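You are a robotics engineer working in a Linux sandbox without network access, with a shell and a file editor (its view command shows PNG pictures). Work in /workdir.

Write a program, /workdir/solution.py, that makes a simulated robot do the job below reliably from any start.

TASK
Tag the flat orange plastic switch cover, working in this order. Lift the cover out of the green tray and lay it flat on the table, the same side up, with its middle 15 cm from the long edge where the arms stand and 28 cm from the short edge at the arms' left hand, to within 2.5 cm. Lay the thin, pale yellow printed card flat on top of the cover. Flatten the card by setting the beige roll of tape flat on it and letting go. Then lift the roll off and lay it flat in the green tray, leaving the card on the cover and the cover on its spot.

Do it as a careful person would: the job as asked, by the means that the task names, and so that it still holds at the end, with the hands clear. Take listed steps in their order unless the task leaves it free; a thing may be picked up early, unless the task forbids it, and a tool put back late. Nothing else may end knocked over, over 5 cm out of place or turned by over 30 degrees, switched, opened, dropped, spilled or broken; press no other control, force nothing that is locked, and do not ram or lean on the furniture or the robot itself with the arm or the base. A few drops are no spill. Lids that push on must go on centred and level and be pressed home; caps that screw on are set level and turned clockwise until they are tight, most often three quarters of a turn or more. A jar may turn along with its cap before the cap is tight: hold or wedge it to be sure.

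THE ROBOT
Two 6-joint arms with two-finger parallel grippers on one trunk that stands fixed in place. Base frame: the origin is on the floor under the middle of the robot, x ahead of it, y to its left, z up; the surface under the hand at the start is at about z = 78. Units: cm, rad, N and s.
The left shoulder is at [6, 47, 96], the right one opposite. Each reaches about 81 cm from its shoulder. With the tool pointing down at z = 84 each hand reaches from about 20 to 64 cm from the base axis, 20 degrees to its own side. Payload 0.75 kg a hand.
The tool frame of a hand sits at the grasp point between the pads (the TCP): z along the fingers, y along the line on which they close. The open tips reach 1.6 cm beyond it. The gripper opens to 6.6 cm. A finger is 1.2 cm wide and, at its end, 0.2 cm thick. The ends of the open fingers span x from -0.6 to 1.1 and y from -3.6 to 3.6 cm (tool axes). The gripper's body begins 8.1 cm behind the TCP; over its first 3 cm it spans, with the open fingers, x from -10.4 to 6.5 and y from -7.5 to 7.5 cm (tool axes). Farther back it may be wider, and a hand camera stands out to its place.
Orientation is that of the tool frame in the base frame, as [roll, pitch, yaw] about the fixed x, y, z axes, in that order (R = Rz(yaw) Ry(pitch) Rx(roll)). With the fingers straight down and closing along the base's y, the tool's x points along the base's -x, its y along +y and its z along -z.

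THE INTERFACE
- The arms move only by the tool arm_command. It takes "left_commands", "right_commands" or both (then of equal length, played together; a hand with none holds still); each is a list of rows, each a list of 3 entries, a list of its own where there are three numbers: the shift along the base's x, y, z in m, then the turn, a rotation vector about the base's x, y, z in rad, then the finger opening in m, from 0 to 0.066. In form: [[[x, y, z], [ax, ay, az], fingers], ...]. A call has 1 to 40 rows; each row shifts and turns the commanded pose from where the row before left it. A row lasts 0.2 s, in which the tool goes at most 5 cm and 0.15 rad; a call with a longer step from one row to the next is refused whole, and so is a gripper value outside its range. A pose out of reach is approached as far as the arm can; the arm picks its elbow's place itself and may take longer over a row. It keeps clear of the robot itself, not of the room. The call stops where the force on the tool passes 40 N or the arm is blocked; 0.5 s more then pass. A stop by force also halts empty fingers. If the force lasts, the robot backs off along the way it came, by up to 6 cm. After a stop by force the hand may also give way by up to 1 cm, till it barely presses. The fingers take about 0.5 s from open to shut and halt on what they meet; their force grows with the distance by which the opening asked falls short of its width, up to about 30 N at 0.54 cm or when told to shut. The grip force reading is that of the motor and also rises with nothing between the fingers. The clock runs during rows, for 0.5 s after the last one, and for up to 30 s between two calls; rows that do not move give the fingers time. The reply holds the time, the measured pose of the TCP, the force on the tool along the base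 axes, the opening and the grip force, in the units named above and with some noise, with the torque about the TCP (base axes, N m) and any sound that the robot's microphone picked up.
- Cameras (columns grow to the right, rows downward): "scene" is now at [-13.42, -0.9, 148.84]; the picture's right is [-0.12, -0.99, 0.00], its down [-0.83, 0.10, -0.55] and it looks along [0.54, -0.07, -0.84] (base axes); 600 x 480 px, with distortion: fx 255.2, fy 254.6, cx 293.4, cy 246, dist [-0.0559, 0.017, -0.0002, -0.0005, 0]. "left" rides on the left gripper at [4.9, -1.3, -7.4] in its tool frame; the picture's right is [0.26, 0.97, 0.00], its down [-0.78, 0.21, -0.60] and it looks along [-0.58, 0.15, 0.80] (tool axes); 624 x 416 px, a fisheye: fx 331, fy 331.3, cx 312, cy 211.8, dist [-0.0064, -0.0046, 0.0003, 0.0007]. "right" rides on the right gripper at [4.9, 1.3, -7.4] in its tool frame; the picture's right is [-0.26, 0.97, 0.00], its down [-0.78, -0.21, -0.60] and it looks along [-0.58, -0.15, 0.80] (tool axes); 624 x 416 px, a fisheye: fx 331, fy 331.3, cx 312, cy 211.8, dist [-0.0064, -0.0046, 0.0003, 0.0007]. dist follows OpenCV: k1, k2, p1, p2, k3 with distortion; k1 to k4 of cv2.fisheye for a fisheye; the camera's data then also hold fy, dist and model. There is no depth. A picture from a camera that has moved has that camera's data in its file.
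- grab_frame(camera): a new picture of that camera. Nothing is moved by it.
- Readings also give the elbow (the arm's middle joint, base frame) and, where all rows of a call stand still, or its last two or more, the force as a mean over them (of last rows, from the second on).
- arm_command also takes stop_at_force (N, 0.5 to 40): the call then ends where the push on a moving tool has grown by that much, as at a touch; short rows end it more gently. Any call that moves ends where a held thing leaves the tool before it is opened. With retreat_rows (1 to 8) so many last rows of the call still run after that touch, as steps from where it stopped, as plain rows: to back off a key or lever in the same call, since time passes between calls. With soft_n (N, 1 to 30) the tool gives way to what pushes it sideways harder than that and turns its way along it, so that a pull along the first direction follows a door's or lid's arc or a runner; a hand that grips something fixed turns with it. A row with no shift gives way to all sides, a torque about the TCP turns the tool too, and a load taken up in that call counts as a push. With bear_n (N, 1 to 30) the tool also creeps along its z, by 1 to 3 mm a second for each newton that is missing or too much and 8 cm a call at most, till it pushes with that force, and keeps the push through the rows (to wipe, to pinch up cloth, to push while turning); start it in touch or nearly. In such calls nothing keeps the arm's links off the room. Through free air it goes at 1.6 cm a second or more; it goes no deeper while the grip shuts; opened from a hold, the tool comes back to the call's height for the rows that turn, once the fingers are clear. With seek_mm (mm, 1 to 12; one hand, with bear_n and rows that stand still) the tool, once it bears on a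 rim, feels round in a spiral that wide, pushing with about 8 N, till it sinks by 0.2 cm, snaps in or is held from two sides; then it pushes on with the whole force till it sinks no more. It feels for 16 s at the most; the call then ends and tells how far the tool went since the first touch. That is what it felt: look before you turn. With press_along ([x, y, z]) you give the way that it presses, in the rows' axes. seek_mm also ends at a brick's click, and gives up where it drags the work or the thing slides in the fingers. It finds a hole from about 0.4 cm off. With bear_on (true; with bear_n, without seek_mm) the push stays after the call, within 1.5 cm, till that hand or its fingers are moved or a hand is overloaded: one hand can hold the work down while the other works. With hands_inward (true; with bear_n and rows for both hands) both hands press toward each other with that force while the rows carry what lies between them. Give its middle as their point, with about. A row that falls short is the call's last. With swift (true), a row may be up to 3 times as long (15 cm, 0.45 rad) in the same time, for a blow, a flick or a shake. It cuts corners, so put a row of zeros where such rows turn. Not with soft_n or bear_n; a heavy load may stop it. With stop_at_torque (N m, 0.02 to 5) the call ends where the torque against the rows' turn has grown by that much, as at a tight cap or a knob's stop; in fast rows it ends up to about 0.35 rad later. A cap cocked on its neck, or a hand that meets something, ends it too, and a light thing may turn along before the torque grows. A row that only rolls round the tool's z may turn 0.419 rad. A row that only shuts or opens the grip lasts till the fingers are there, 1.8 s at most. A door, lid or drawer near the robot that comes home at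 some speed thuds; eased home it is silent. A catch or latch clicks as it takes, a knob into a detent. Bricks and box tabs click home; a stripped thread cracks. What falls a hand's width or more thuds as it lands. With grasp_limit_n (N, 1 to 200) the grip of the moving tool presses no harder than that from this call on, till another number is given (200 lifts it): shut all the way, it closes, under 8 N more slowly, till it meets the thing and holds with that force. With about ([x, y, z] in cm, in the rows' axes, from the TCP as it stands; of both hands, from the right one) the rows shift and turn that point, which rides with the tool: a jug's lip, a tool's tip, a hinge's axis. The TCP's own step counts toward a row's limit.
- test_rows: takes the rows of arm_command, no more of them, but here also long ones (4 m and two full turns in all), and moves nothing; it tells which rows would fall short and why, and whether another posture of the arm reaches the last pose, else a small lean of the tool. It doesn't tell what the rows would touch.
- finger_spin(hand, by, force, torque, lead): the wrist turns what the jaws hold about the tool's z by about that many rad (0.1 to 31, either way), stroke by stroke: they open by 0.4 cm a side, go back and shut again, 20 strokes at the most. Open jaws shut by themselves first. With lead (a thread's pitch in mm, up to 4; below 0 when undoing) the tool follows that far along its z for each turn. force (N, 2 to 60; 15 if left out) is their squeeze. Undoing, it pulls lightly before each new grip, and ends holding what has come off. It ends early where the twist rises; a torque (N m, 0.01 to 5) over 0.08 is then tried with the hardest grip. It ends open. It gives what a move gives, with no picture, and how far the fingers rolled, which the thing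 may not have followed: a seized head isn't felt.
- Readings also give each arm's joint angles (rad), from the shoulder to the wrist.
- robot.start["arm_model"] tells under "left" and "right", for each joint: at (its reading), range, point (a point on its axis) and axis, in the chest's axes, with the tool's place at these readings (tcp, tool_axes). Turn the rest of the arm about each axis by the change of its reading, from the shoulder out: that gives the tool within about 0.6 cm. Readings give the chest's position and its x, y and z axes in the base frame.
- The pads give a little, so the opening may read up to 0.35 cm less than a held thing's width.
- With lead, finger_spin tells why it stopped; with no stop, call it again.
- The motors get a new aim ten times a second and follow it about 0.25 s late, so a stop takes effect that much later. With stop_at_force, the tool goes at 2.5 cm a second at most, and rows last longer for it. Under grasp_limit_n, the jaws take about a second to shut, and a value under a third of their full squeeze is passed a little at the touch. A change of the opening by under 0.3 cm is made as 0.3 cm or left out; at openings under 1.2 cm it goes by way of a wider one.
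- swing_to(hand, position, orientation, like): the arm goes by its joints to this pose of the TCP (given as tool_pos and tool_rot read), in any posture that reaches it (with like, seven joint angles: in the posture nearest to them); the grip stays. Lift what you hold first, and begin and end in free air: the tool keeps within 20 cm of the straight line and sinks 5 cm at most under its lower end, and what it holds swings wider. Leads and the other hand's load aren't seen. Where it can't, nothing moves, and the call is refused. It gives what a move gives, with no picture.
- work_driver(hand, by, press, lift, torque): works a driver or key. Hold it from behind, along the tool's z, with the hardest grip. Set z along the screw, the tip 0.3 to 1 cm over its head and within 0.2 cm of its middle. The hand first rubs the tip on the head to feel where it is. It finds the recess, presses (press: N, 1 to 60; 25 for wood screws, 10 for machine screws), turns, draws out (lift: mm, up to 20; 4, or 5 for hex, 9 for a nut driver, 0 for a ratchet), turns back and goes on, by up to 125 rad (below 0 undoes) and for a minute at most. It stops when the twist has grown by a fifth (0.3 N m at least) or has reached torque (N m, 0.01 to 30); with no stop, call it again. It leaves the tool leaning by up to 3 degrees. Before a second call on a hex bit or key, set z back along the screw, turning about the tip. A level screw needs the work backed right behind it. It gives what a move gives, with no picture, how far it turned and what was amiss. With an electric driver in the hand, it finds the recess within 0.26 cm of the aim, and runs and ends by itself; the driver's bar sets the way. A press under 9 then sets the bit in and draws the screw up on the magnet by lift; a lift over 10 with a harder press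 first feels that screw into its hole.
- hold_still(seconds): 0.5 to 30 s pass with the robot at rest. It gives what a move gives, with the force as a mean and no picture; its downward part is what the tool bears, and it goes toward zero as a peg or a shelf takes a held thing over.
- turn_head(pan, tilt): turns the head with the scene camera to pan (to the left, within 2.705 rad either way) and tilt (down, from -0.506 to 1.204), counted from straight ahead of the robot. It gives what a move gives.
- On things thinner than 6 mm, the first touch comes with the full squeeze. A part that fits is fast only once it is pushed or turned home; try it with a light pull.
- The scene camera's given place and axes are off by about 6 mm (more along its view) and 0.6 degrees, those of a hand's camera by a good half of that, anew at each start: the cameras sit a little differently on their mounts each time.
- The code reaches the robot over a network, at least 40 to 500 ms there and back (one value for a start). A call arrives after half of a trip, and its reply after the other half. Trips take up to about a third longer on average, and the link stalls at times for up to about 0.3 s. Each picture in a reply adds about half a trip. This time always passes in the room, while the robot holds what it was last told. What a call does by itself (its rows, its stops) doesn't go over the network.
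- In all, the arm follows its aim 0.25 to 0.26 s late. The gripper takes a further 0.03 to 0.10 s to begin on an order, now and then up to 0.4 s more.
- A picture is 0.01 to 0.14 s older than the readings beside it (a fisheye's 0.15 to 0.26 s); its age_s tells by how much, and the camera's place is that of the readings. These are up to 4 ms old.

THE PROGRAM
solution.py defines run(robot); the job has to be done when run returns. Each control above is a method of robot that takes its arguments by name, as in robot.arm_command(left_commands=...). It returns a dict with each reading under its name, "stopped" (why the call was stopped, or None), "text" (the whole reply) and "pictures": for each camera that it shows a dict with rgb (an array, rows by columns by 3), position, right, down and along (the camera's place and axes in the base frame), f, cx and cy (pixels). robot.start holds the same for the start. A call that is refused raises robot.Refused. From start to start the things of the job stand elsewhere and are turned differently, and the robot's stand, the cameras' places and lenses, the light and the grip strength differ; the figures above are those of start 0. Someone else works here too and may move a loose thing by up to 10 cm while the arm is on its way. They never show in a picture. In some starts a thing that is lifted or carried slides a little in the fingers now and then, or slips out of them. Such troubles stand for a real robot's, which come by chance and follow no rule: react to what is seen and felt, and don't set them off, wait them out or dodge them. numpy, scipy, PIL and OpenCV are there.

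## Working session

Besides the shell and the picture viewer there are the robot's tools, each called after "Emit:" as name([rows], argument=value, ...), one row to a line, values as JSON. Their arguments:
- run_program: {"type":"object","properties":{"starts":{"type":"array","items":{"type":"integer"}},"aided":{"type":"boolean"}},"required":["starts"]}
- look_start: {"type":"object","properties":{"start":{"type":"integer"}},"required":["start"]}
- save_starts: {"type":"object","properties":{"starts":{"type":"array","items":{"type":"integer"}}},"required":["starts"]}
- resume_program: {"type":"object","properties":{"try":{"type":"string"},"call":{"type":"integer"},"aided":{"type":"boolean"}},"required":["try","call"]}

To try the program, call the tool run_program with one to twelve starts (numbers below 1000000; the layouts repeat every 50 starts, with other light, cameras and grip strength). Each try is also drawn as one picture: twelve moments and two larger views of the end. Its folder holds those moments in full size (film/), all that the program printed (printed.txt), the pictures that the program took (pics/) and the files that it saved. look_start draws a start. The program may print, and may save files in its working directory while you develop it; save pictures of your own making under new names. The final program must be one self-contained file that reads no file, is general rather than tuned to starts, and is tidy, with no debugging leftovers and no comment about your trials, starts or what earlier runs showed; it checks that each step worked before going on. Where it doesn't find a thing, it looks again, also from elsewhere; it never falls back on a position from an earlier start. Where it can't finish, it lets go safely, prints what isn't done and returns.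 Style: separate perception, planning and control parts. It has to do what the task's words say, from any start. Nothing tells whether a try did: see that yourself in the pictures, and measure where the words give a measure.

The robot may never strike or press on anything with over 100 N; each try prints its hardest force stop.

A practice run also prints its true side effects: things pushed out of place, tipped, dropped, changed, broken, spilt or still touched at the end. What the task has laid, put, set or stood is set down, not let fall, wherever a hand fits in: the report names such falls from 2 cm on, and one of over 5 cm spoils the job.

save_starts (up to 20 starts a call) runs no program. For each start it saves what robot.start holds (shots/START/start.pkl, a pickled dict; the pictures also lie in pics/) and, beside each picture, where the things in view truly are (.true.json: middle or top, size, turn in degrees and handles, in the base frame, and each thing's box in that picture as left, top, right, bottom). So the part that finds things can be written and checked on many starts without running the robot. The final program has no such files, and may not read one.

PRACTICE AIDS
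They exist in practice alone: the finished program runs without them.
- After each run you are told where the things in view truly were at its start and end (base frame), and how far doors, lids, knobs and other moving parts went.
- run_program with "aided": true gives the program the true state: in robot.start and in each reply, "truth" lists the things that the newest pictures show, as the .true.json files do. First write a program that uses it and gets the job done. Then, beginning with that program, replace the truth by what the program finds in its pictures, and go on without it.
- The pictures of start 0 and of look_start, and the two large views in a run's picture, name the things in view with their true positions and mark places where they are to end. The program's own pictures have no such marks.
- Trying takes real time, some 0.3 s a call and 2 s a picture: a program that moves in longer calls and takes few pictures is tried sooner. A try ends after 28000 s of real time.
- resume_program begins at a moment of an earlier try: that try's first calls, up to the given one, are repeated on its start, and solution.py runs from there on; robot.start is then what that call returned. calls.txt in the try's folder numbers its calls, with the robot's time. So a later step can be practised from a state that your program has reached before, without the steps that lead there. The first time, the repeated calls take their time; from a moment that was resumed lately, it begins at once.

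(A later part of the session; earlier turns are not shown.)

```bash
cd /workdir && cat src/40_job.py
```

```text
HEAD_POSES = ((0.05, 0.95), (0.3, 0.85), (-0.2, 1.05), (0.15, 1.15))    # pan and tilt for a survey, tried in turn
UNSEEN = Scene(Pose.flat(30.0, 40.0, TABLE_Z), {})  # before the first survey: a table top to keep the hands above
CLEARANCE = {COVER: 2.5, CARD: 2.0, ROLL: 3.8}      # kept around a carried thing, which may slide in the fingers
USUAL_DISAGREEMENT = {WRIST_DOWN: 3.3, WRIST_UP: 5.5}               # between the head's camera and a hand's, at most
HEAD_RANGE_ERROR = 2.5                              # at the table's far side
STEPS = ("lay the cover on its spot", "lay the card flat on the cover", "flatten the card with the roll",
         "lay the roll in the tray")
MOST_ACTIONS = 30
MOST_FAILURES_IN_A_ROW = 8


@dataclass
class Load:
    """A held thing and its pose in the tool frame."""
    shape: Shape
    pose: Pose
    source: tuple = None    # for the card: the hand's readings where it was taken, open and shut

    @property
    def points(self):
        return self.pose.place(self.shape.skeleton)


class Handler:
    """Looks at the things and handles them. Each action begins from a fresh survey and is judged by the next one."""

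    def __init__(self, robot):
        self.robot = robot
        self.arms = {side: Arm(robot, side) for side in ("left", "right")}
        self.planners = [arm.planner for arm in self.arms.values()]
        self.surveyed = None    # the scene as the head saw it last
        self.scene = UNSEEN     # the same, corrected by what the hands see
        self.arm = None         # the arm that is down at the table
        self.load = None
        self.dropped = set()    # things that were last let go in another way than by setting them down

    @property
    def disagreement(self):
        """By how much the working hand sees the scene shifted against the head."""
        return self.scene.corner.position - self.surveyed.corner.position

    def around(self, **choice):
        return Surroundings(self.scene, **choice)

    # Looking

    def park(self, but=None):
        for arm in self.arms.values():
            if arm is not but:
                arm.park(self.around())
        self.arm = but

    def survey(self):
        """Takes the arms out of the way and looks at the table from the head."""
        self.park()
        for pan, tilt in HEAD_POSES:
            self.robot.turn_head(pan=pan, tilt=tilt)
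            scene = read_scene(self.robot.grab_frame(camera="scene")["pictures"]["scene"], self.surveyed)
            if scene is not None:
                self.surveyed = self.scene = scene
                return scene
        raise Setback("not all things were found on the table")

    def glance(self):
        """A picture from the head, with the working hand marked as hidden."""
        view = View(self.robot.grab_frame(camera="scene")["pictures"]["scene"])
        hide_room(view, self.surveyed.corner)
        hide_walls(view, self.surveyed.poses[TRAY])
        tool = self.arm.pose.shifted(-self.disagreement)
        for part in (*HAND_PARTS, *(finger_corners(self.arm.width, side, back=-6.0) for side in (-1, 1))):
            view.hide(silhouette(view, tool.place(part)))
        return view

    def displacement(self, shape):
        """How far the head sees a thing from where it was surveyed; None if it can't see the thing well."""
        view, pose = self.glance(), self.surveyed.poses[shape]
        if self.load is not None:
            view.hide(silhouette(view, self.arm.pose.place(self.load.points) - self.disagreement), margin=1)
        seen = inspect(view, shape, pose, FROM_HEAD, visible=0.5) if pose.tilt < LEANING_TILT else None
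        return seen and flat_distance(seen.position, pose.position)

    def check_unmoved(self, shape):
        """Checks that a thing lies where it was surveyed: from the head or, if that can't see it, from the hand."""
        displacement, limit = self.displacement(shape), 1.2
        if displacement is None:
            displacement, limit = np.linalg.norm(self.disagreement), USUAL_DISAGREEMENT[self.arm.wrist]
        if displacement > limit:
            raise Setback(f"the {shape.name} has been moved")

    def hand_view(self, shape):
        """A picture from the working hand, with what may stand before a thing marked as hidden."""
        arm, scene = self.arm, self.scene
        view = arm.view(self.load and 1.05 * self.load.points)
        if scene.support(shape, scene.poses[shape].position)[0] is TRAY:
            hide_walls(view, arm.apparent(scene.poses[TRAY]))
        if shape is COVER and scene.overlaps(CARD, COVER):
            view.hide(silhouette(view, arm.apparent(scene.poses[CARD]).place(1.2 * CARD.corners)))
        if shape is CARD and scene.apart(ROLL, CARD) < 12.0:
            view.hide(silhouette(view, arm.apparent(scene.poses[ROLL]).place(1.2 * ROLL.corners)))
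        return view

    def look(self, shape, doubt):
        """Sees a thing from the hand. A small shift is the cameras' disagreement and moves the whole scene with it."""
        arm, before = self.arm, self.scene.poses[shape]
        support, floor = self.scene.support(shape, before.position)
        sight = self.hand_view(shape), arm.reading, arm.planner.bias, shape, doubt
        ways = [lambda: locate_level(*sight, at_height(before.levelled(), floor)),
                lambda: locate_leaning(*sight, before, floor if support is TRAY else TABLE_Z)]
        first, second = ways if before.tilt < LEANING_TILT else ways[::-1]
        found = first() or second()
        if found is None:
            raise Setback(f"the {arm.side} hand doesn't see the {shape.name} where it was")
        pose, arm.planner.bias = found
        shift = (pose.position - before.position) * LEVEL
        self.scene = self.scene.shifted(shift if pose.tilt < 0.01 else 0.0).with_pose(shape, pose)

    def approach(self, side, pose, shape, wrist=WRIST_DOWN):
        """Brings an open hand to a pose and has a first look at a thing from there."""
        arm = self.arms[side]
        self.park(but=arm)
        arm.grip(FULL_OPENING)
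        arm.planner.shunned.append(pose.axes)
        arm.swing_to(pose, self.around(), wrist)
        self.look(shape, FIRST_LOOK if wrist == WRIST_DOWN else FIRST_LOOK_WRIST_UP)
        self.check_unmoved(shape)
        return arm

    # The cover and the roll

    def holds(self):
        shape = self.load.shape
        thickness = {COVER: COVER.width, ROLL: (ROLL.width - ROLL.hollow.width) / 2, CARD: 0.0}[shape]
        return self.arm.opening == 0.0 and thickness - 0.7 < self.arm.width < min(thickness + 1.5, FULL_OPENING - 0.15)

    def check_hold(self):
        if not self.holds():
            raise Setback(f"the {self.load.shape.name} isn't in the {self.arm.side} hand")

    def pick(self, shape, grip):
        """Takes the thing that the hand has just looked at."""
        arm = self.arm

        def grasp(back=0.0):
            tool = self.scene.poses[shape] @ grip
            return tool.shifted(-back * tool.axes[:, 2])

        above = (shape.height - grip.place([0.0, 0.0, TIP])[2] + 1.0) / -grip.axes[2, 2]
        arm.glide(grasp(above + 3.0), openings=[grip_opening(shape)])
        for _ in range(4):
            arm.settle(grasp(above), across=0.1)
            self.look(shape, LATER_LOOK)
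            if abs(grasp().local(arm.pose.position)[1]) < (0.13 if shape is COVER else 0.4):
                break
        arm.glide(grasp(), speed=1.0)
        if np.linalg.norm(arm.pose.position - grasp().position) > 0.35:
            arm.glide(grasp(), speed=1.0)
        if arm.pose.position[2] - grasp().position[2] > 0.7:
            raise Setback(f"the fingers didn't get down around the {shape.name}")
        arm.grip(0.0)
        held = arm.pose.inverse() @ self.scene.poses[shape]
        self.load = Load(shape, held.shifted([0.0, (grip.inverse().position - held.position)[1], 0.0]))
        self.check_hold()
        self.dropped.add(shape)

    def carry(self, goal):
        """Carries the load in stages to above a tool pose (a function), looking whether it has slid in the fingers."""
        arm, load = self.arm, self.load
        for _ in range(14):
            around = self.around(without=[load.shape], close=[COVER, CARD])
            path = arm.planner.carry(arm.pose, goal(), load.points, around, CLEARANCE[load.shape])
            if path is None:
                break
            stage = path[:1] if path[0].position[2] - arm.pose.position[2] > 1.1 else path[:7]
            arm.glide(*stage)
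            self.check_hold()
            seen = inspect(arm.view(), load.shape, arm.reading @ load.pose, IN_HAND, arm.reading.place([0.0, 0.0, TIP]))
            load.pose = load.pose if seen is None else arm.reading.inverse() @ seen
            if len(stage) == len(path):
                return
        raise Setback(f"no way was found to carry the {load.shape.name}")

    def put(self, place, grip):
        """Carries the load to a place in the surveyed scene, corrects that by what the head sees, and sets it down."""
        arm, load, shape = self.arm, self.load, self.load.shape

        def goal():
            around = self.around(without=[shape], close=[COVER, CARD])
            return landing(arm.planner, around, shape, load.pose, grip, place.shifted(self.disagreement))

        self.carry(goal)
        believed = arm.pose @ load.pose
        seen = inspect(self.glance(), shape, believed.shifted(-self.disagreement), FROM_HEAD)
        if seen is not None and flat_distance(seen.position, believed.position) < 4.0:
            self.scene = self.surveyed.shifted((believed.position - seen.position) * LEVEL)
        if self.surveyed.support(shape, place.position)[0] is COVER and (self.displacement(CARD) or 0.0) > 3.5:
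            raise SupportGone("the card has been moved off the cover")
        arm.settle(goal().raised(1.2), tolerance=0.5, across=0.5)
        arm.touch_down()
        self.check_hold()
        self.scene = self.scene.with_pose(shape, place.shifted(self.disagreement))
        arm.grip(grip_opening(shape))
        self.load = None
        self.dropped.discard(shape)
        arm.glide(arm.pose.shifted(-7.0 * arm.pose.axes[:, 2]), speed=1.2)

    def bring(self, shape, position, yaw=None):
        """Brings a thing to a position, or to where the other arm can take it on."""
        for _ in range(2):      # a thing that turns out to lean needs another plan
            leg = plan_transfer(self.planners, self.scene, shape, position, yaw)
            if leg is None:
                raise Blocked(f"no way was found to move the {shape.name}")
            self.scene = self.scene.with_pose(shape, leg.pick)
            self.approach(leg.side, viewpoint(leg.pick.axes @ leg.grip.axes, self.scene.top(shape)), shape)
            if abs(self.scene.poses[shape].tilt - leg.pick.tilt) < 0.1:
                break
        self.pick(shape, leg.grip)
        try:
            self.put(leg.place, leg.grip)
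        except SupportGone:
            self.put(Pose(self.surveyed.poses[shape].position, leg.pick.axes).levelled(), leg.grip)
            raise

    def clear_roll(self):
        position = plan_clearing(self.planners, self.scene)
        if position is None:
            raise Setback("no free place was found for the roll")
        self.bring(ROLL, position)

    def flatten_card(self):
        self.bring(ROLL, (self.scene.top(COVER) + self.scene.poses[CARD].position) / 2)

    def stow_roll(self):
        self.bring(ROLL, self.scene.poses[TRAY].place([0.0, 0.0, TRAY.floor]))

    def lay_cover(self):
        """Brings the cover to its spot; if need be, first slides it from the tray's wall or the card out of its way."""
        scene = self.scene
        try:
            self.bring(COVER, scene.spot, scene.poses[CARD].yaw + 0.8)
        except Blocked:
            if scene.lies_on(COVER) is TRAY and scene.apart(COVER, TRAY) > 1.0:
                self.slide(COVER, plan_centring)
            elif min(flat_distance(scene.poses[CARD].position, scene.spot), scene.apart(CARD, COVER)) < 15.0:
                self.slide(CARD, plan_drag)
            else:
                raise

    # Sliding and pushing

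    def approach_stroke(self, shape, choice):
        """Has a first look at a thing for a planned stroke."""
        if choice.cost == np.inf:
            raise Blocked(f"no way was found to get at the {shape.name}")
        return self.approach(choice.then.side, viewpoint(choice.then.axes, self.scene.top(shape)), shape)

    def slide(self, shape, plan):
        """Presses on a thing and slides it as a plan (a function of the planners and the scene) has it."""
        for _ in range(2):      # the hand's look may show that the stroke won't do
            choice = plan(self.planners, self.scene)
            arm, stroke = self.approach_stroke(shape, choice), choice.then
            if slide_cost(arm.planner, self.scene, shape, stroke) < np.inf:
                break
        arm.glide(stroke.start(self.scene, shape).raised(4.5), openings=[0.0])
        arm.glide(stroke.start(self.scene, shape).raised(1.5))
        arm.touch_down()
        pose = self.scene.poses[shape]
        if overlap(self.hand_view(shape), shape, arm.apparent(pose)) < 0.7:
            raise Setback(f"the {shape.name} isn't under the {arm.side} hand's fingers")
        arm.rub(stroke.shift)
        view = self.hand_view(shape)
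        stayed, followed = (overlap(view, shape, arm.apparent(pose.shifted(shift))) for shift in (0.0, stroke.shift))
        if stayed > followed + 0.15:
            raise Setback(f"the {shape.name} hasn't followed the {arm.side} hand's fingers")
        arm.rise(6.0)

    def withdraw_cover(self):
        self.slide(COVER, plan_withdrawal)

    def shift_stack(self):
        self.slide(CARD, plan_stack_shift)

    def nudge_card(self):
        """Pushes the card by its edge toward the middle of the cover."""
        choice = plan_nudge(self.planners, self.scene)
        arm = self.approach_stroke(CARD, choice)
        stroke = nudge(arm.planner, self.scene, choice.then.axes).then
        if stroke is None or self.scene.lies_on(CARD) is not COVER:
            raise Setback("the card can't be pushed where it lies")
        start = stroke.start(self.scene, CARD)
        arm.glide(start.raised(4.5), openings=[0.0])
        arm.settle(start.raised(1.5))
        arm.glide(start, speed=1.0)
        arm.settle(start.shifted(stroke.shift), tolerance=0.4, across=0.4, speed=0.4)
        arm.glide(arm.pose.shifted(-1.5 * unit(stroke.shift)).raised(0.5), speed=0.8)
        arm.glide(arm.pose.shifted(-6.0 * arm.pose.axes[:, 2]))

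    # The card

    def take_card(self, pinch):
        """Takes the overhanging card by its faces, in a grip that gives."""
        azimuth = azimuth_of(pinch.opened)
        high = card_viewpoint(self.planners[0], self.scene, backed_off(pinch.opened, 5.0, 5.0), 4.0)
        arm = self.approach("left", high, CARD, WRIST_UP)

        def replanned():
            choice = cheapest(pinch_choices(arm.planner, self.scene, [azimuth], [pinch.dip]))
            if choice.then is None or self.scene.poses[CARD].tilt > 0.01:
                raise Setback("no way was found to take the card")
            return choice.then

        low = card_viewpoint(arm.planner, self.scene, backed_off(replanned().opened, 3.5), 1.5)
        arm.settle(low, tolerance=0.5, across=0.5)
        self.look(CARD, SECOND_LOOK_WRIST_UP)
        pinch = replanned()
        arm.settle(backed_off(pinch.opened, 2.5), tolerance=0.4, across=0.4)
        arm.settle(pinch.opened, tolerance=0.3, speed=1.0)
        held = pinch.grip.inverse().shifted(arm.pose.local(pinch.opened.position) * [1.0, 0.0, 1.0])
        lift = pinch.shut.position - pinch.opened.position
        self.load = Load(CARD, held, (arm.reading, arm.reading.shifted(lift)))
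        arm.glide(arm.pose.shifted(lift), openings=[1.4])
        arm.grip(0.0, SOFT_GRIP)

    def forget_hand_sight(self):
        """Goes back to the scene as the head saw it, since a hand's errors are others at another place."""
        self.arm.planner.bias = NO_BIAS
        self.scene = self.surveyed

    def carry_card(self, goal):
        arm, around = self.arm, self.around(without=[CARD])
        path = arm.planner.carry(arm.pose, goal, self.load.points, around, CLEARANCE[CARD], WRIST_UP)
        if path is None:
            raise Setback("no way was found to carry the card")
        arm.glide(*path)

    def return_card(self):
        """Puts the held card back on the table's edge, where the lower finger gets out from under it."""
        arm, (opened, shut) = self.arm, self.load.source
        self.forget_hand_sight()
        if flat_distance(arm.pose.position, shut.position) > 1.0:
            self.carry_card(shut.raised(2.0))
            arm.settle(shut.raised(1.0), speed=1.0)
        arm.glide(opened, openings=[FULL_OPENING], speed=0.5)
        self.load = None

    def lay_card(self):
        """Carries the card over the cover, rests its far end there, lowers its near end and lets go."""
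        arm, grip = self.arm, self.load.pose.inverse()

        def planned(*azimuths):
            choice = plan_laying(arm.planner, self.scene, grip, *azimuths)
            if choice.then is None:
                raise Setback("no way was found to lay the card")
            return choice.then

        self.forget_hand_sight()
        laying = planned()
        self.carry_card(laying.viewpoint())
        if inspect(self.glance(), CARD, self.surveyed.poses[CARD], FROM_HEAD_IN_PLACE, visible=0.7) is not None:
            self.load.source = None
            raise Setback("the card has stayed on the table")
        self.look(COVER, FIRST_LOOK_WRIST_UP)
        laying = planned(laying.azimuth + np.radians([0, -7, 7]))
        arm.glide(laying.tool(laying.touch + 2.5))
        arm.settle(laying.tool(laying.touch + 0.3), speed=1.0)
        arm.glide(*map(laying.tool, np.linspace(laying.touch, CARD_RELEASE, 5)), speed=0.4)
        self.load = None
        arm.glide(laying.tool(0.0, FULL_OPENING), openings=[FULL_OPENING], speed=0.4)
        arm.glide(backed_off(arm.pose, 3.0), speed=0.8)
        self.scene = self.scene.with_pose(CARD, laying.card)
        arm.glide(backed_off(arm.pose, 2.0, 6.0))

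    def move_card(self):
        """Takes the card and lays it on the cover if it stands out far enough; else slides it toward the edge."""
        pinch, drag = plan_pinch(self.planners[0], self.scene), plan_drag(self.planners, self.scene)
        if pinch.cost < drag.cost + 1.0:
            self.take_card(pinch.then)
            self.lay_card()
            return
        if drag.cost == np.inf:     # the head may overrate a far card's distance, so the hand's look has to decide
            self.scene = self.scene.shifted(-HEAD_RANGE_ERROR * self.scene.corner.axes[:, 0])
        self.slide(CARD, plan_drag)

    def let_go(self):
        """After a setback: sets down whatever is still held, opens the hand and takes it up."""
        arm = self.arm
        if arm is None:
            return
        if self.load is not None and self.load.source is not None:
            with suppress(Setback):
                self.return_card()
        if self.load is not None and self.holds():
            shape = self.load.shape
            points = np.array([[0.0, 0.0, TIP]]) if shape is CARD else self.load.points
            arm.glide(arm.pose.raised(-arm.planner.descent(arm.pose, points, self.around(without=[shape]))), speed=1.0)
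            if shape is not CARD:
                arm.touch_down()
        if self.load is not None:
            arm.grip(min(FULL_OPENING, arm.width + 2.5))
        self.load = None
        if arm.wrist == WRIST_UP:
            arm.settle(arm.pose.shifted(-4.0 * arm.pose.axes[:, 2]), tolerance=1.0, across=1.0, speed=1.0)
        arm.rise(8.0)


class Job:
    """Decides from each survey what has to be done next."""

    def __init__(self, robot):
        self.handler = Handler(robot)
        self.flattened = False
        self.room_made = 0      # how often the roll has been moved to make room
        self.undone = STEPS

    def next_action(self, scene):
        """Notes which steps aren't done and gives the action that serves the first of them; None when all is done."""
        handler = self.handler
        off_spot = flat_distance(scene.spot, scene.poses[COVER].position)
        laid = scene.overlaps(CARD, COVER)
        weighted = scene.overlaps(ROLL, CARD) or scene.overlaps(ROLL, COVER)
        flat = scene.lies_on(CARD) is COVER and scene.apart(CARD, COVER) < (2.2 if self.flattened or weighted else 1.5)
        if flat and scene.lies_on(ROLL) is COVER and scene.apart(ROLL, CARD) < 2.2 and ROLL not in handler.dropped:
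            self.flattened = True
        elif not laid:
            self.flattened = False
        off_walls = -TRAY.hollow.side_distance(scene.poses[TRAY].local(scene.poses[ROLL].position))
        stowed = scene.lies_on(ROLL) is TRAY and off_walls > ROLL.width / 2 - 0.3 and ROLL not in handler.dropped
        self.undone = [step for step, done in zip(STEPS, (off_spot < 2.5, flat, self.flattened, stowed)) if not done]

        if weighted and not flat:
            return handler.clear_roll
        if not laid:
            return handler.lay_cover if off_spot > 1.3 or COVER in handler.dropped else handler.move_card
        if not flat:
            return handler.nudge_card if scene.lies_on(CARD) is COVER else handler.withdraw_cover
        if off_spot > 1.8 and not weighted:
            return handler.shift_stack
        if not self.flattened:
            return handler.flatten_card
        return None if stowed else handler.stow_roll

    def advance(self):
        """Surveys the table and carries out one action. Tells whether the job is done."""
        action = self.next_action(self.handler.survey())
        if action is None:
            return True
        try:
            action()
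        except Blocked:
            if self.room_made == 2 or self.handler.survey().lies_on(ROLL) is not TABLE:
                raise
            self.handler.clear_roll()
            self.room_made += 1
        for planner in self.handler.planners:
            planner.shunned.clear()
        return False


def run(robot):
    job = Job(robot)
    failures = 0
    for _ in range(MOST_ACTIONS):
        try:
            if job.advance():
                print("Done.")
                return
            failures = 0
        except Exception as trouble:        # whatever has gone wrong, nothing may stay in a hand
            print(f"{type(trouble).__name__}: {trouble}")
            failures += 1
            with suppress(Setback, robot.Refused):
                job.handler.let_go()
            if failures == MOST_FAILURES_IN_A_ROW:
                break
    with suppress(Setback, robot.Refused):
        job.handler.park()
    print("Not done: " + ("; ".join(job.undone) or "a last check of the table") + ".")
```

```bash
cd /workdir && cat src/20_kin.py src/25_plan.py
```

```text
# ======================================================================================================
# Planning
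# ======================================================================================================

class Kinematics:
    """An arm with a base turn, shoulder, elbow and a three-joint wrist, built from the robot's own model."""

    def __init__(self, start, side):
        model = start["arm_model"][side]
        points = np.array(model["point"], float)
        self.shoulder = points[1] + start["chest position"]
        self.signs = np.array([1.0, 0, 0, 1, 0, 1]) * (np.sign(model["axis"][0][2]) - 1) + 1
        self.upper = np.linalg.norm(points[3] - points[1])
        self.fore = np.linalg.norm(points[5] - points[3])
        self.hand = np.linalg.norm(model["tcp"] - points[5])
        self.crank = np.arccos((points[3] - points[1])[2] / self.upper) - model["at"][1]
        self.limits = np.delete(np.array(model["range"], float), 2, axis=0)

    def chain(self, joints):
        """Elbow, wrist and tool pose."""
        q = joints * self.signs
        elbow = self.shoulder + self.upper * (about_z(q[0]) @ about_y(q[1] + self.crank))[:, 2]
        forearm = about_z(q[0]) @ about_y(q[1] + q[2])
        wrist = elbow + self.fore * forearm[:, 2]
        axes = forearm @ about_z(q[3]) @ about_y(q[4]) @ about_z(q[5])
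        return elbow, wrist, Pose(wrist + self.hand * axes[:, 2], axes)

    def forward(self, joints):
        return self.chain(joints)[2]

    def posture(self, pose, wrist):
        """The joint angles that give a tool pose with the elbow up and the wrist bent down (+1) or up (-1); or None."""
        reach = pose.position - self.hand * pose.axes[:, 2] - self.shoulder
        distance = np.linalg.norm(reach)
        cosine = (distance ** 2 - self.upper ** 2 - self.fore ** 2) / (2 * self.upper * self.fore)
        if abs(cosine) > 1.0:
            return None
        bend, base = np.arccos(cosine), np.arctan2(reach[1], reach[0])
        lean = np.arccos(reach[2] / distance) - np.arctan2(self.fore * np.sin(bend), self.upper + self.fore * cosine)
        m = wrist * (about_z(base) @ about_y(lean + bend)).T @ pose.axes
        joints = self.signs * [base, lean - self.crank, bend + self.crank, np.arctan2(m[1, 2], m[0, 2]),
                               wrist * np.arccos(np.clip(wrist * m[2, 2], -1, 1)), np.arctan2(m[2, 1], -m[2, 0])]
        return joints if np.all((joints > self.limits[:, 0]) & (joints < self.limits[:, 1])) else None

    def room(self, joints):
        """How far the joints are from their ends and from awkward postures (weighted rad)."""
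        ends = np.minimum(joints - self.limits[:, 0], self.limits[:, 1] - joints) * [1, 1, 1, 0.3, 0.5, 0.3]
        stretched_elbow = max(0.5 * (joints[2] - 0.7), 0.05 * (joints[2] - 0.45))
        folded_elbow = 2.62 - joints[2]         # beyond this the arm meets the robot's body
        straight_wrist = 0.5 * (abs(joints[4]) - 0.2)
        return min(ends.min(), stretched_elbow, folded_elbow, straight_wrist)


def tool_axes(azimuth, tilt, roll=0.0):
    """A tool that points down, leans by tilt with its tips toward azimuth, and is rolled about its own axis.

    With no roll the fingers close level and the hand's camera is on the lower side.
    """
    return about_z(azimuth) @ about_y(np.pi - tilt) @ about_z(roll)


def at_finger(point, axes, back=0.0):
    """The tool pose that puts the spot between the fingers, so far back from their tips, at a point."""
    return Pose(np.asarray(point, float) - axes @ [np.mean(FINGER_X), 0.0, TIP - back], axes)


def at_height(pose, z):
    return pose.raised(z - pose.position[2])


def viewpoint(axes, point, distance=10.0):
    """The tool pose from which the hand's camera has a good view of a point."""
    return Pose(point - axes @ [-2.5, 0.0, distance], axes)


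HAND_PARTS = (box_points((-2.5, 2.5), (-7.5, 7.5), (-9.5, -7.5)),       # the fingers' rail
              box_points((-10.8, -6.0), (-2.3, 2.3), (-13.5, -9.8)),    # the bracket
              box_points((3.5, 6.5), (-2.6, 2.6), (-9.5, -7.0)),        # the camera
              box_points((-2.6, 2.6), (-2.6, 2.6), (-22.0, -11.0)))     # the motor and the wrist
HAND_BODY = np.vstack(HAND_PARTS)
WRIST_DOWN, WRIST_UP = 1, -1
CARD_OVERLAP = 1.7              # how far the fingers reach onto the card
CARD_INSIDE = 1.3               # how far the card's middle stays inside the table's edge, at the least
CARD_RELEASE = 1.8              # how high over the cover the card's near edge is when the fingers open
RUN_UP = 1.2                    # how far from the card's edge a nudge begins
CARD_OVERHANG = 3.9             # how far the card should stand out over that edge
CAMERA_X = 4.9                  # a hand's camera sees what lies below this along the tool's x


def hand_points(opening):
    """Points on the hand (tool frame), and the gap that each needs, which grows away from the fingertips."""
    fingers = [finger_corners(opening, side, back)[2:] for side in (-1, 1) for back in (0.4, -0.8, -2.0, -4.0)]
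    tips = [finger_corners(opening, side)[:2] for side in (-1, 1)]
    points = np.vstack(tips + fingers + [HAND_BODY])
    return points, 0.1 + 0.08 * np.minimum(np.hypot(points[:, 0], points[:, 2] - TIP), 15.0)


class Surroundings:
    """What a hand and its load have to keep clear of. Things that aren't being worked on get a wider berth."""

    def __init__(self, scene, without=(), close=()):
        self.things = [(shape, pose, 0.0 if shape in close or shape is TRAY else 0.7)
                       for shape, pose in scene.poses.items() if shape not in without]
        self.things += [(CLUTTER, scene.clutter, 0.0)] if TRAY in scene.poses else []
        self.table = scene.table

    def from_things(self, points):
        gaps = [shape.distance(pose.local(points)) - berth for shape, pose, berth in self.things]
        return np.min(gaps + [np.full(len(points), 99.0)], axis=0)

    def from_all(self, points):
        return np.minimum(self.from_things(points), TABLE.distance(self.table.local(points)))


@dataclass
class Choice:
    """One way to do something, with its cost."""
    cost: float
    pose: Pose = None
    then: object = None

    def plus(self, cost):
        return Choice(self.cost + cost, self.pose, self.then)


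def possible(choices):
    return [choice for choice in choices if choice.cost < np.inf]


def cheapest(choices):
    return min(choices, key=lambda choice: choice.cost, default=Choice(np.inf))


class ArmPlanner:
    """Judges tool poses and finds paths for one arm. All poses are true ones; the bias turns them into readings."""

    def __init__(self, start, side):
        self.side = side
        self.model = Kinematics(start, side)
        self.bias = NO_BIAS
        self.shunned = []       # tool axes with which a step has just failed
        self.hands = {}

    def posture(self, pose, wrist=WRIST_DOWN):
        return self.model.posture(self.bias.reading(pose), wrist)

    def room(self, pose, wrist=WRIST_DOWN):
        joints = self.posture(pose, wrist)
        return -np.inf if joints is None else self.model.room(joints)

    def gaps(self, pose, opening, around):
        if opening not in self.hands:
            self.hands[opening] = hand_points(opening)
        points, needed = self.hands[opening]
        return around.from_all(pose.place(points)) - needed

    def cost(self, pose, opening, around, wrist=WRIST_DOWN):
        """How awkward a tool pose is; infinite where it's out of reach or the hand would touch something."""
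        joints = self.posture(pose, wrist)
        if joints is None or self.model.room(joints) < 0.0:
            return np.inf
        gaps = self.gaps(pose, opening, around)
        if gaps.min() < 0.0:
            return np.inf
        return (5.0 * np.exp(-self.model.room(joints) / 0.06) + 3.0 * np.exp(-gaps[12:].min() / 0.6)
                + 2.0 * np.exp(-gaps[-len(HAND_BODY):].min() / 1.2) + 0.1 * abs(joints[5]) + 0.1 * abs(joints[3])
                + sum(np.trace(axes.T @ pose.axes) > 1.0 + 2.0 * np.cos(0.25) for axes in self.shunned) ** 2)

    def working_cost(self, pose, opening, around):
        """The cost of a pose at which a thing is lifted or set down, which also takes room above it."""
        above = self.room(pose.raised(6.0))
        return np.inf if above < 0.013 else self.cost(pose, opening, around) + 3.0 * np.exp(-above / 0.04)

    def swing(self, start, goal, opening, around):
        """A path of joint angles between two postures, arched as far as needed to keep the hand clear."""
        shares = np.linspace(0.0, 1.0, 21)[:, None]
        best, best_gap = None, -np.inf
        for arch in (0.0, 0.08, 0.16, 0.25, 0.35, 0.5):
            path = start + shares * (goal - start)
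            path[:, 1] -= arch * np.minimum(1.0, 5.0 * np.minimum(shares, 1.0 - shares))[:, 0]
            gaps = [self.gaps(self.bias.true(self.model.forward(joints)), opening, around).min() for joints in path]
            gap = min(gaps[1:-1]) - min(gaps[0] - 0.3, gaps[-1] - 0.3, 3.0)
            if gap > best_gap:
                best, best_gap = path, gap
            if gap >= 0.0:
                break
        return best

    def carry(self, start, goal, load, around, clearance, wrist=WRIST_DOWN):
        """Tool poses from above start to above goal that keep the hand and its load (points) low but clear; or None."""
        count = 2 + int(max(flat_distance(start.position, goal.position) / 2.0,
                            np.linalg.norm(turn_vector(goal.axes @ start.axes.T)) / 0.1))
        poses = [start.toward(goal, share) for share in np.linspace(0.0, 1.0, count)]
        levels = np.arange(goal.position[2], TABLE_Z + 26.0, 0.5)

        def clear(pose, gap):
            return around.from_all(pose.place(load)).min() > gap and self.gaps(pose, 3.0, around).min() > 0.5 * gap

        for gap in (clearance, 0.5 * clearance):
            heights = [next((z for z in levels if clear(at_height(pose, z), gap)), levels[-1]) for pose in poses]
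            path = [at_height(pose, z) for pose, z in zip(poses, maximum_filter1d(heights, 3))]
            postures = [self.posture(pose, wrist) for pose in path]
            if all(joints is not None for joints in postures) and np.abs(np.diff(postures, axis=0)).max() < 0.7:
                return path
        return None

    def descent(self, pose, load, around):
        """How far the hand can sink until it or its load (points) is about to touch something."""
        for depth in np.arange(0.0, 30.0, 0.5):
            lower = pose.raised(-depth - 0.5)
            if around.from_all(lower.place(load)).min() < 0.8 or self.gaps(lower, 3.0, around).min() < 0.2:
                return depth
        return 0.0


def grips(shape):
    """Ways to hold the cover (across its width) or the roll (by its wall): cost and tool pose in the thing's frame."""
    for tilt, roll in product(np.radians([0, 10, 20, 28, 35, 42]), (0.0, np.pi)):
        axes, cost = tool_axes(0.0, tilt, roll), 6.0 * tilt ** 3
        if shape is COVER:
            yield Choice(cost, at_finger([0.0, 0.0, 1.15], axes, back=0.7))
        else:
            for side, shallower in product((-1, 1), (0.0, 0.9) if tilt > 0.4 else (0.0,)):
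                wall = side * (ROLL.width + ROLL.hollow.width) / 4
                yield Choice(cost + 2.0 * shallower, at_finger([0.0, wall, ROLL.height - 2.0 + shallower], axes, TIP))


def grip_opening(shape):
    return FULL_OPENING if shape is COVER else 4.4


def same_poses(shape, pose):
    """The poses in which a thing looks as it does in the given one."""
    return [pose @ Pose.flat(0, 0, 0, yaw) for yaw in np.arange(0.0, 2 * np.pi, np.pi / (12 if shape.round else 1))]


def pick_choices(planner, scene, shape, grip):
    around = Surroundings(scene, without=[COVER] if shape is COVER else [CARD], close=[shape, COVER])
    opening = grip_opening(shape)
    for pose in same_poses(shape, scene.poses[shape]):
        tool = pose @ grip
        if planner.posture(viewpoint(tool.axes, scene.top(shape))) is not None:
            yield Choice(planner.working_cost(tool, opening, around), pose)


def place_choices(planner, scene, shape, grip, position, yaw=None):
    """The poses in which a thing held by a grip can be set down at a position; a given yaw is preferred."""
    support = scene.support(shape, position)[0]
    around = Surroundings(scene, without=[shape, CARD] if support is COVER else [shape], close=[support])
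    for turned, along in product(np.arange(0.0, 2 * np.pi, np.pi / 12), (0.0, 2.5) if support is TRAY else (0.0,)):
        pose = Pose.flat(*position + along * scene.poses[TRAY].axes[:, 0], turned)
        gap = around.from_things(pose.place(shape.skeleton) + 0.3 * UP).min() if support is TABLE else 9.0
        if gap > 0.3:
            yield Choice(planner.working_cost(pose @ grip, grip_opening(shape), around) + 3.0 * np.exp(-gap)
                         + 0.6 * along + (0.0 if yaw is None else 1.5 * np.sin(turned - yaw) ** 2), pose)


@dataclass
class Leg:
    """One arm takes a thing by a grip and sets it down at a position."""
    side: str
    grip: Pose
    pick: Pose
    place: Pose


def plan_leg(planner, scene, shape, position, yaw=None):
    """The cheapest way for one arm to bring a thing to a position."""
    best = Choice(np.inf)
    for grip in sorted(grips(shape), key=lambda choice: choice.cost):
        if grip.cost >= best.cost:
            break
        picks = possible(pick_choices(planner, scene, shape, grip.pose))
        places = picks and possible(place_choices(planner, scene, shape, grip.pose, position, yaw))
        for pick, place in product(picks, places):
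            turned = wrap(place.pose.yaw - pick.pose.yaw)
            cost = grip.cost + pick.cost + place.cost + 0.3 * abs(turned)
            if cost < best.cost and abs(turned) < 2.0:
                wrists = [planner.posture(choice.pose @ grip.pose)[3:] for choice in (pick, place)]
                if np.abs(wrists[1] - wrists[0]).max() < 2.8:
                    best = Choice(cost, then=Leg(planner.side, grip.pose, pick.pose, place.pose))
    return best


def landing(planner, around, shape, held, grip, place):
    """The tool pose that sets a thing down at a place, as level as the arm can, though it has slid from its grip."""
    for share in (0.0, 0.5, 1.0):
        axes = (place @ held.inverse()).toward(place @ grip, share).axes
        tool = Pose(place.position - axes @ held.position, axes)
        tool = tool.raised(place.position[2] - (tool @ held).place(shape.corners)[:, 2].min())
        if planner.cost(tool, grip_opening(shape), around) < np.inf:
            break
    return tool


def plan_transfer(planners, scene, shape, position, yaw=None):
    """The first leg of the cheapest way to bring a thing to a position, if need be by way of the other arm."""
    best = cheapest(plan_leg(planner, scene, shape, position, yaw) for planner in planners)
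    relay_cost = 7.0
    giver, taker = sorted(planners, key=lambda p: flat_distance(p.model.shoulder, scene.poses[shape].position))
    for inward, y in product((8.0, 15.0), (0.0, -5.0, 5.0, -10.0, 10.0)):
        relay = np.array([scene.corner.position[0] + inward, y, TABLE_Z])
        if best.cost < relay_cost + 2.0 or scene.support(shape, relay)[0] is not TABLE:
            continue
        first = plan_leg(giver, scene, shape, relay)
        if first.cost + relay_cost < best.cost:
            later = scene.with_pose(shape, first.then.place)
            cost = first.cost + relay_cost + plan_leg(taker, later, shape, position, yaw).cost
            best = min(best, Choice(cost, then=first.then), key=lambda choice: choice.cost)
    return best.then
```

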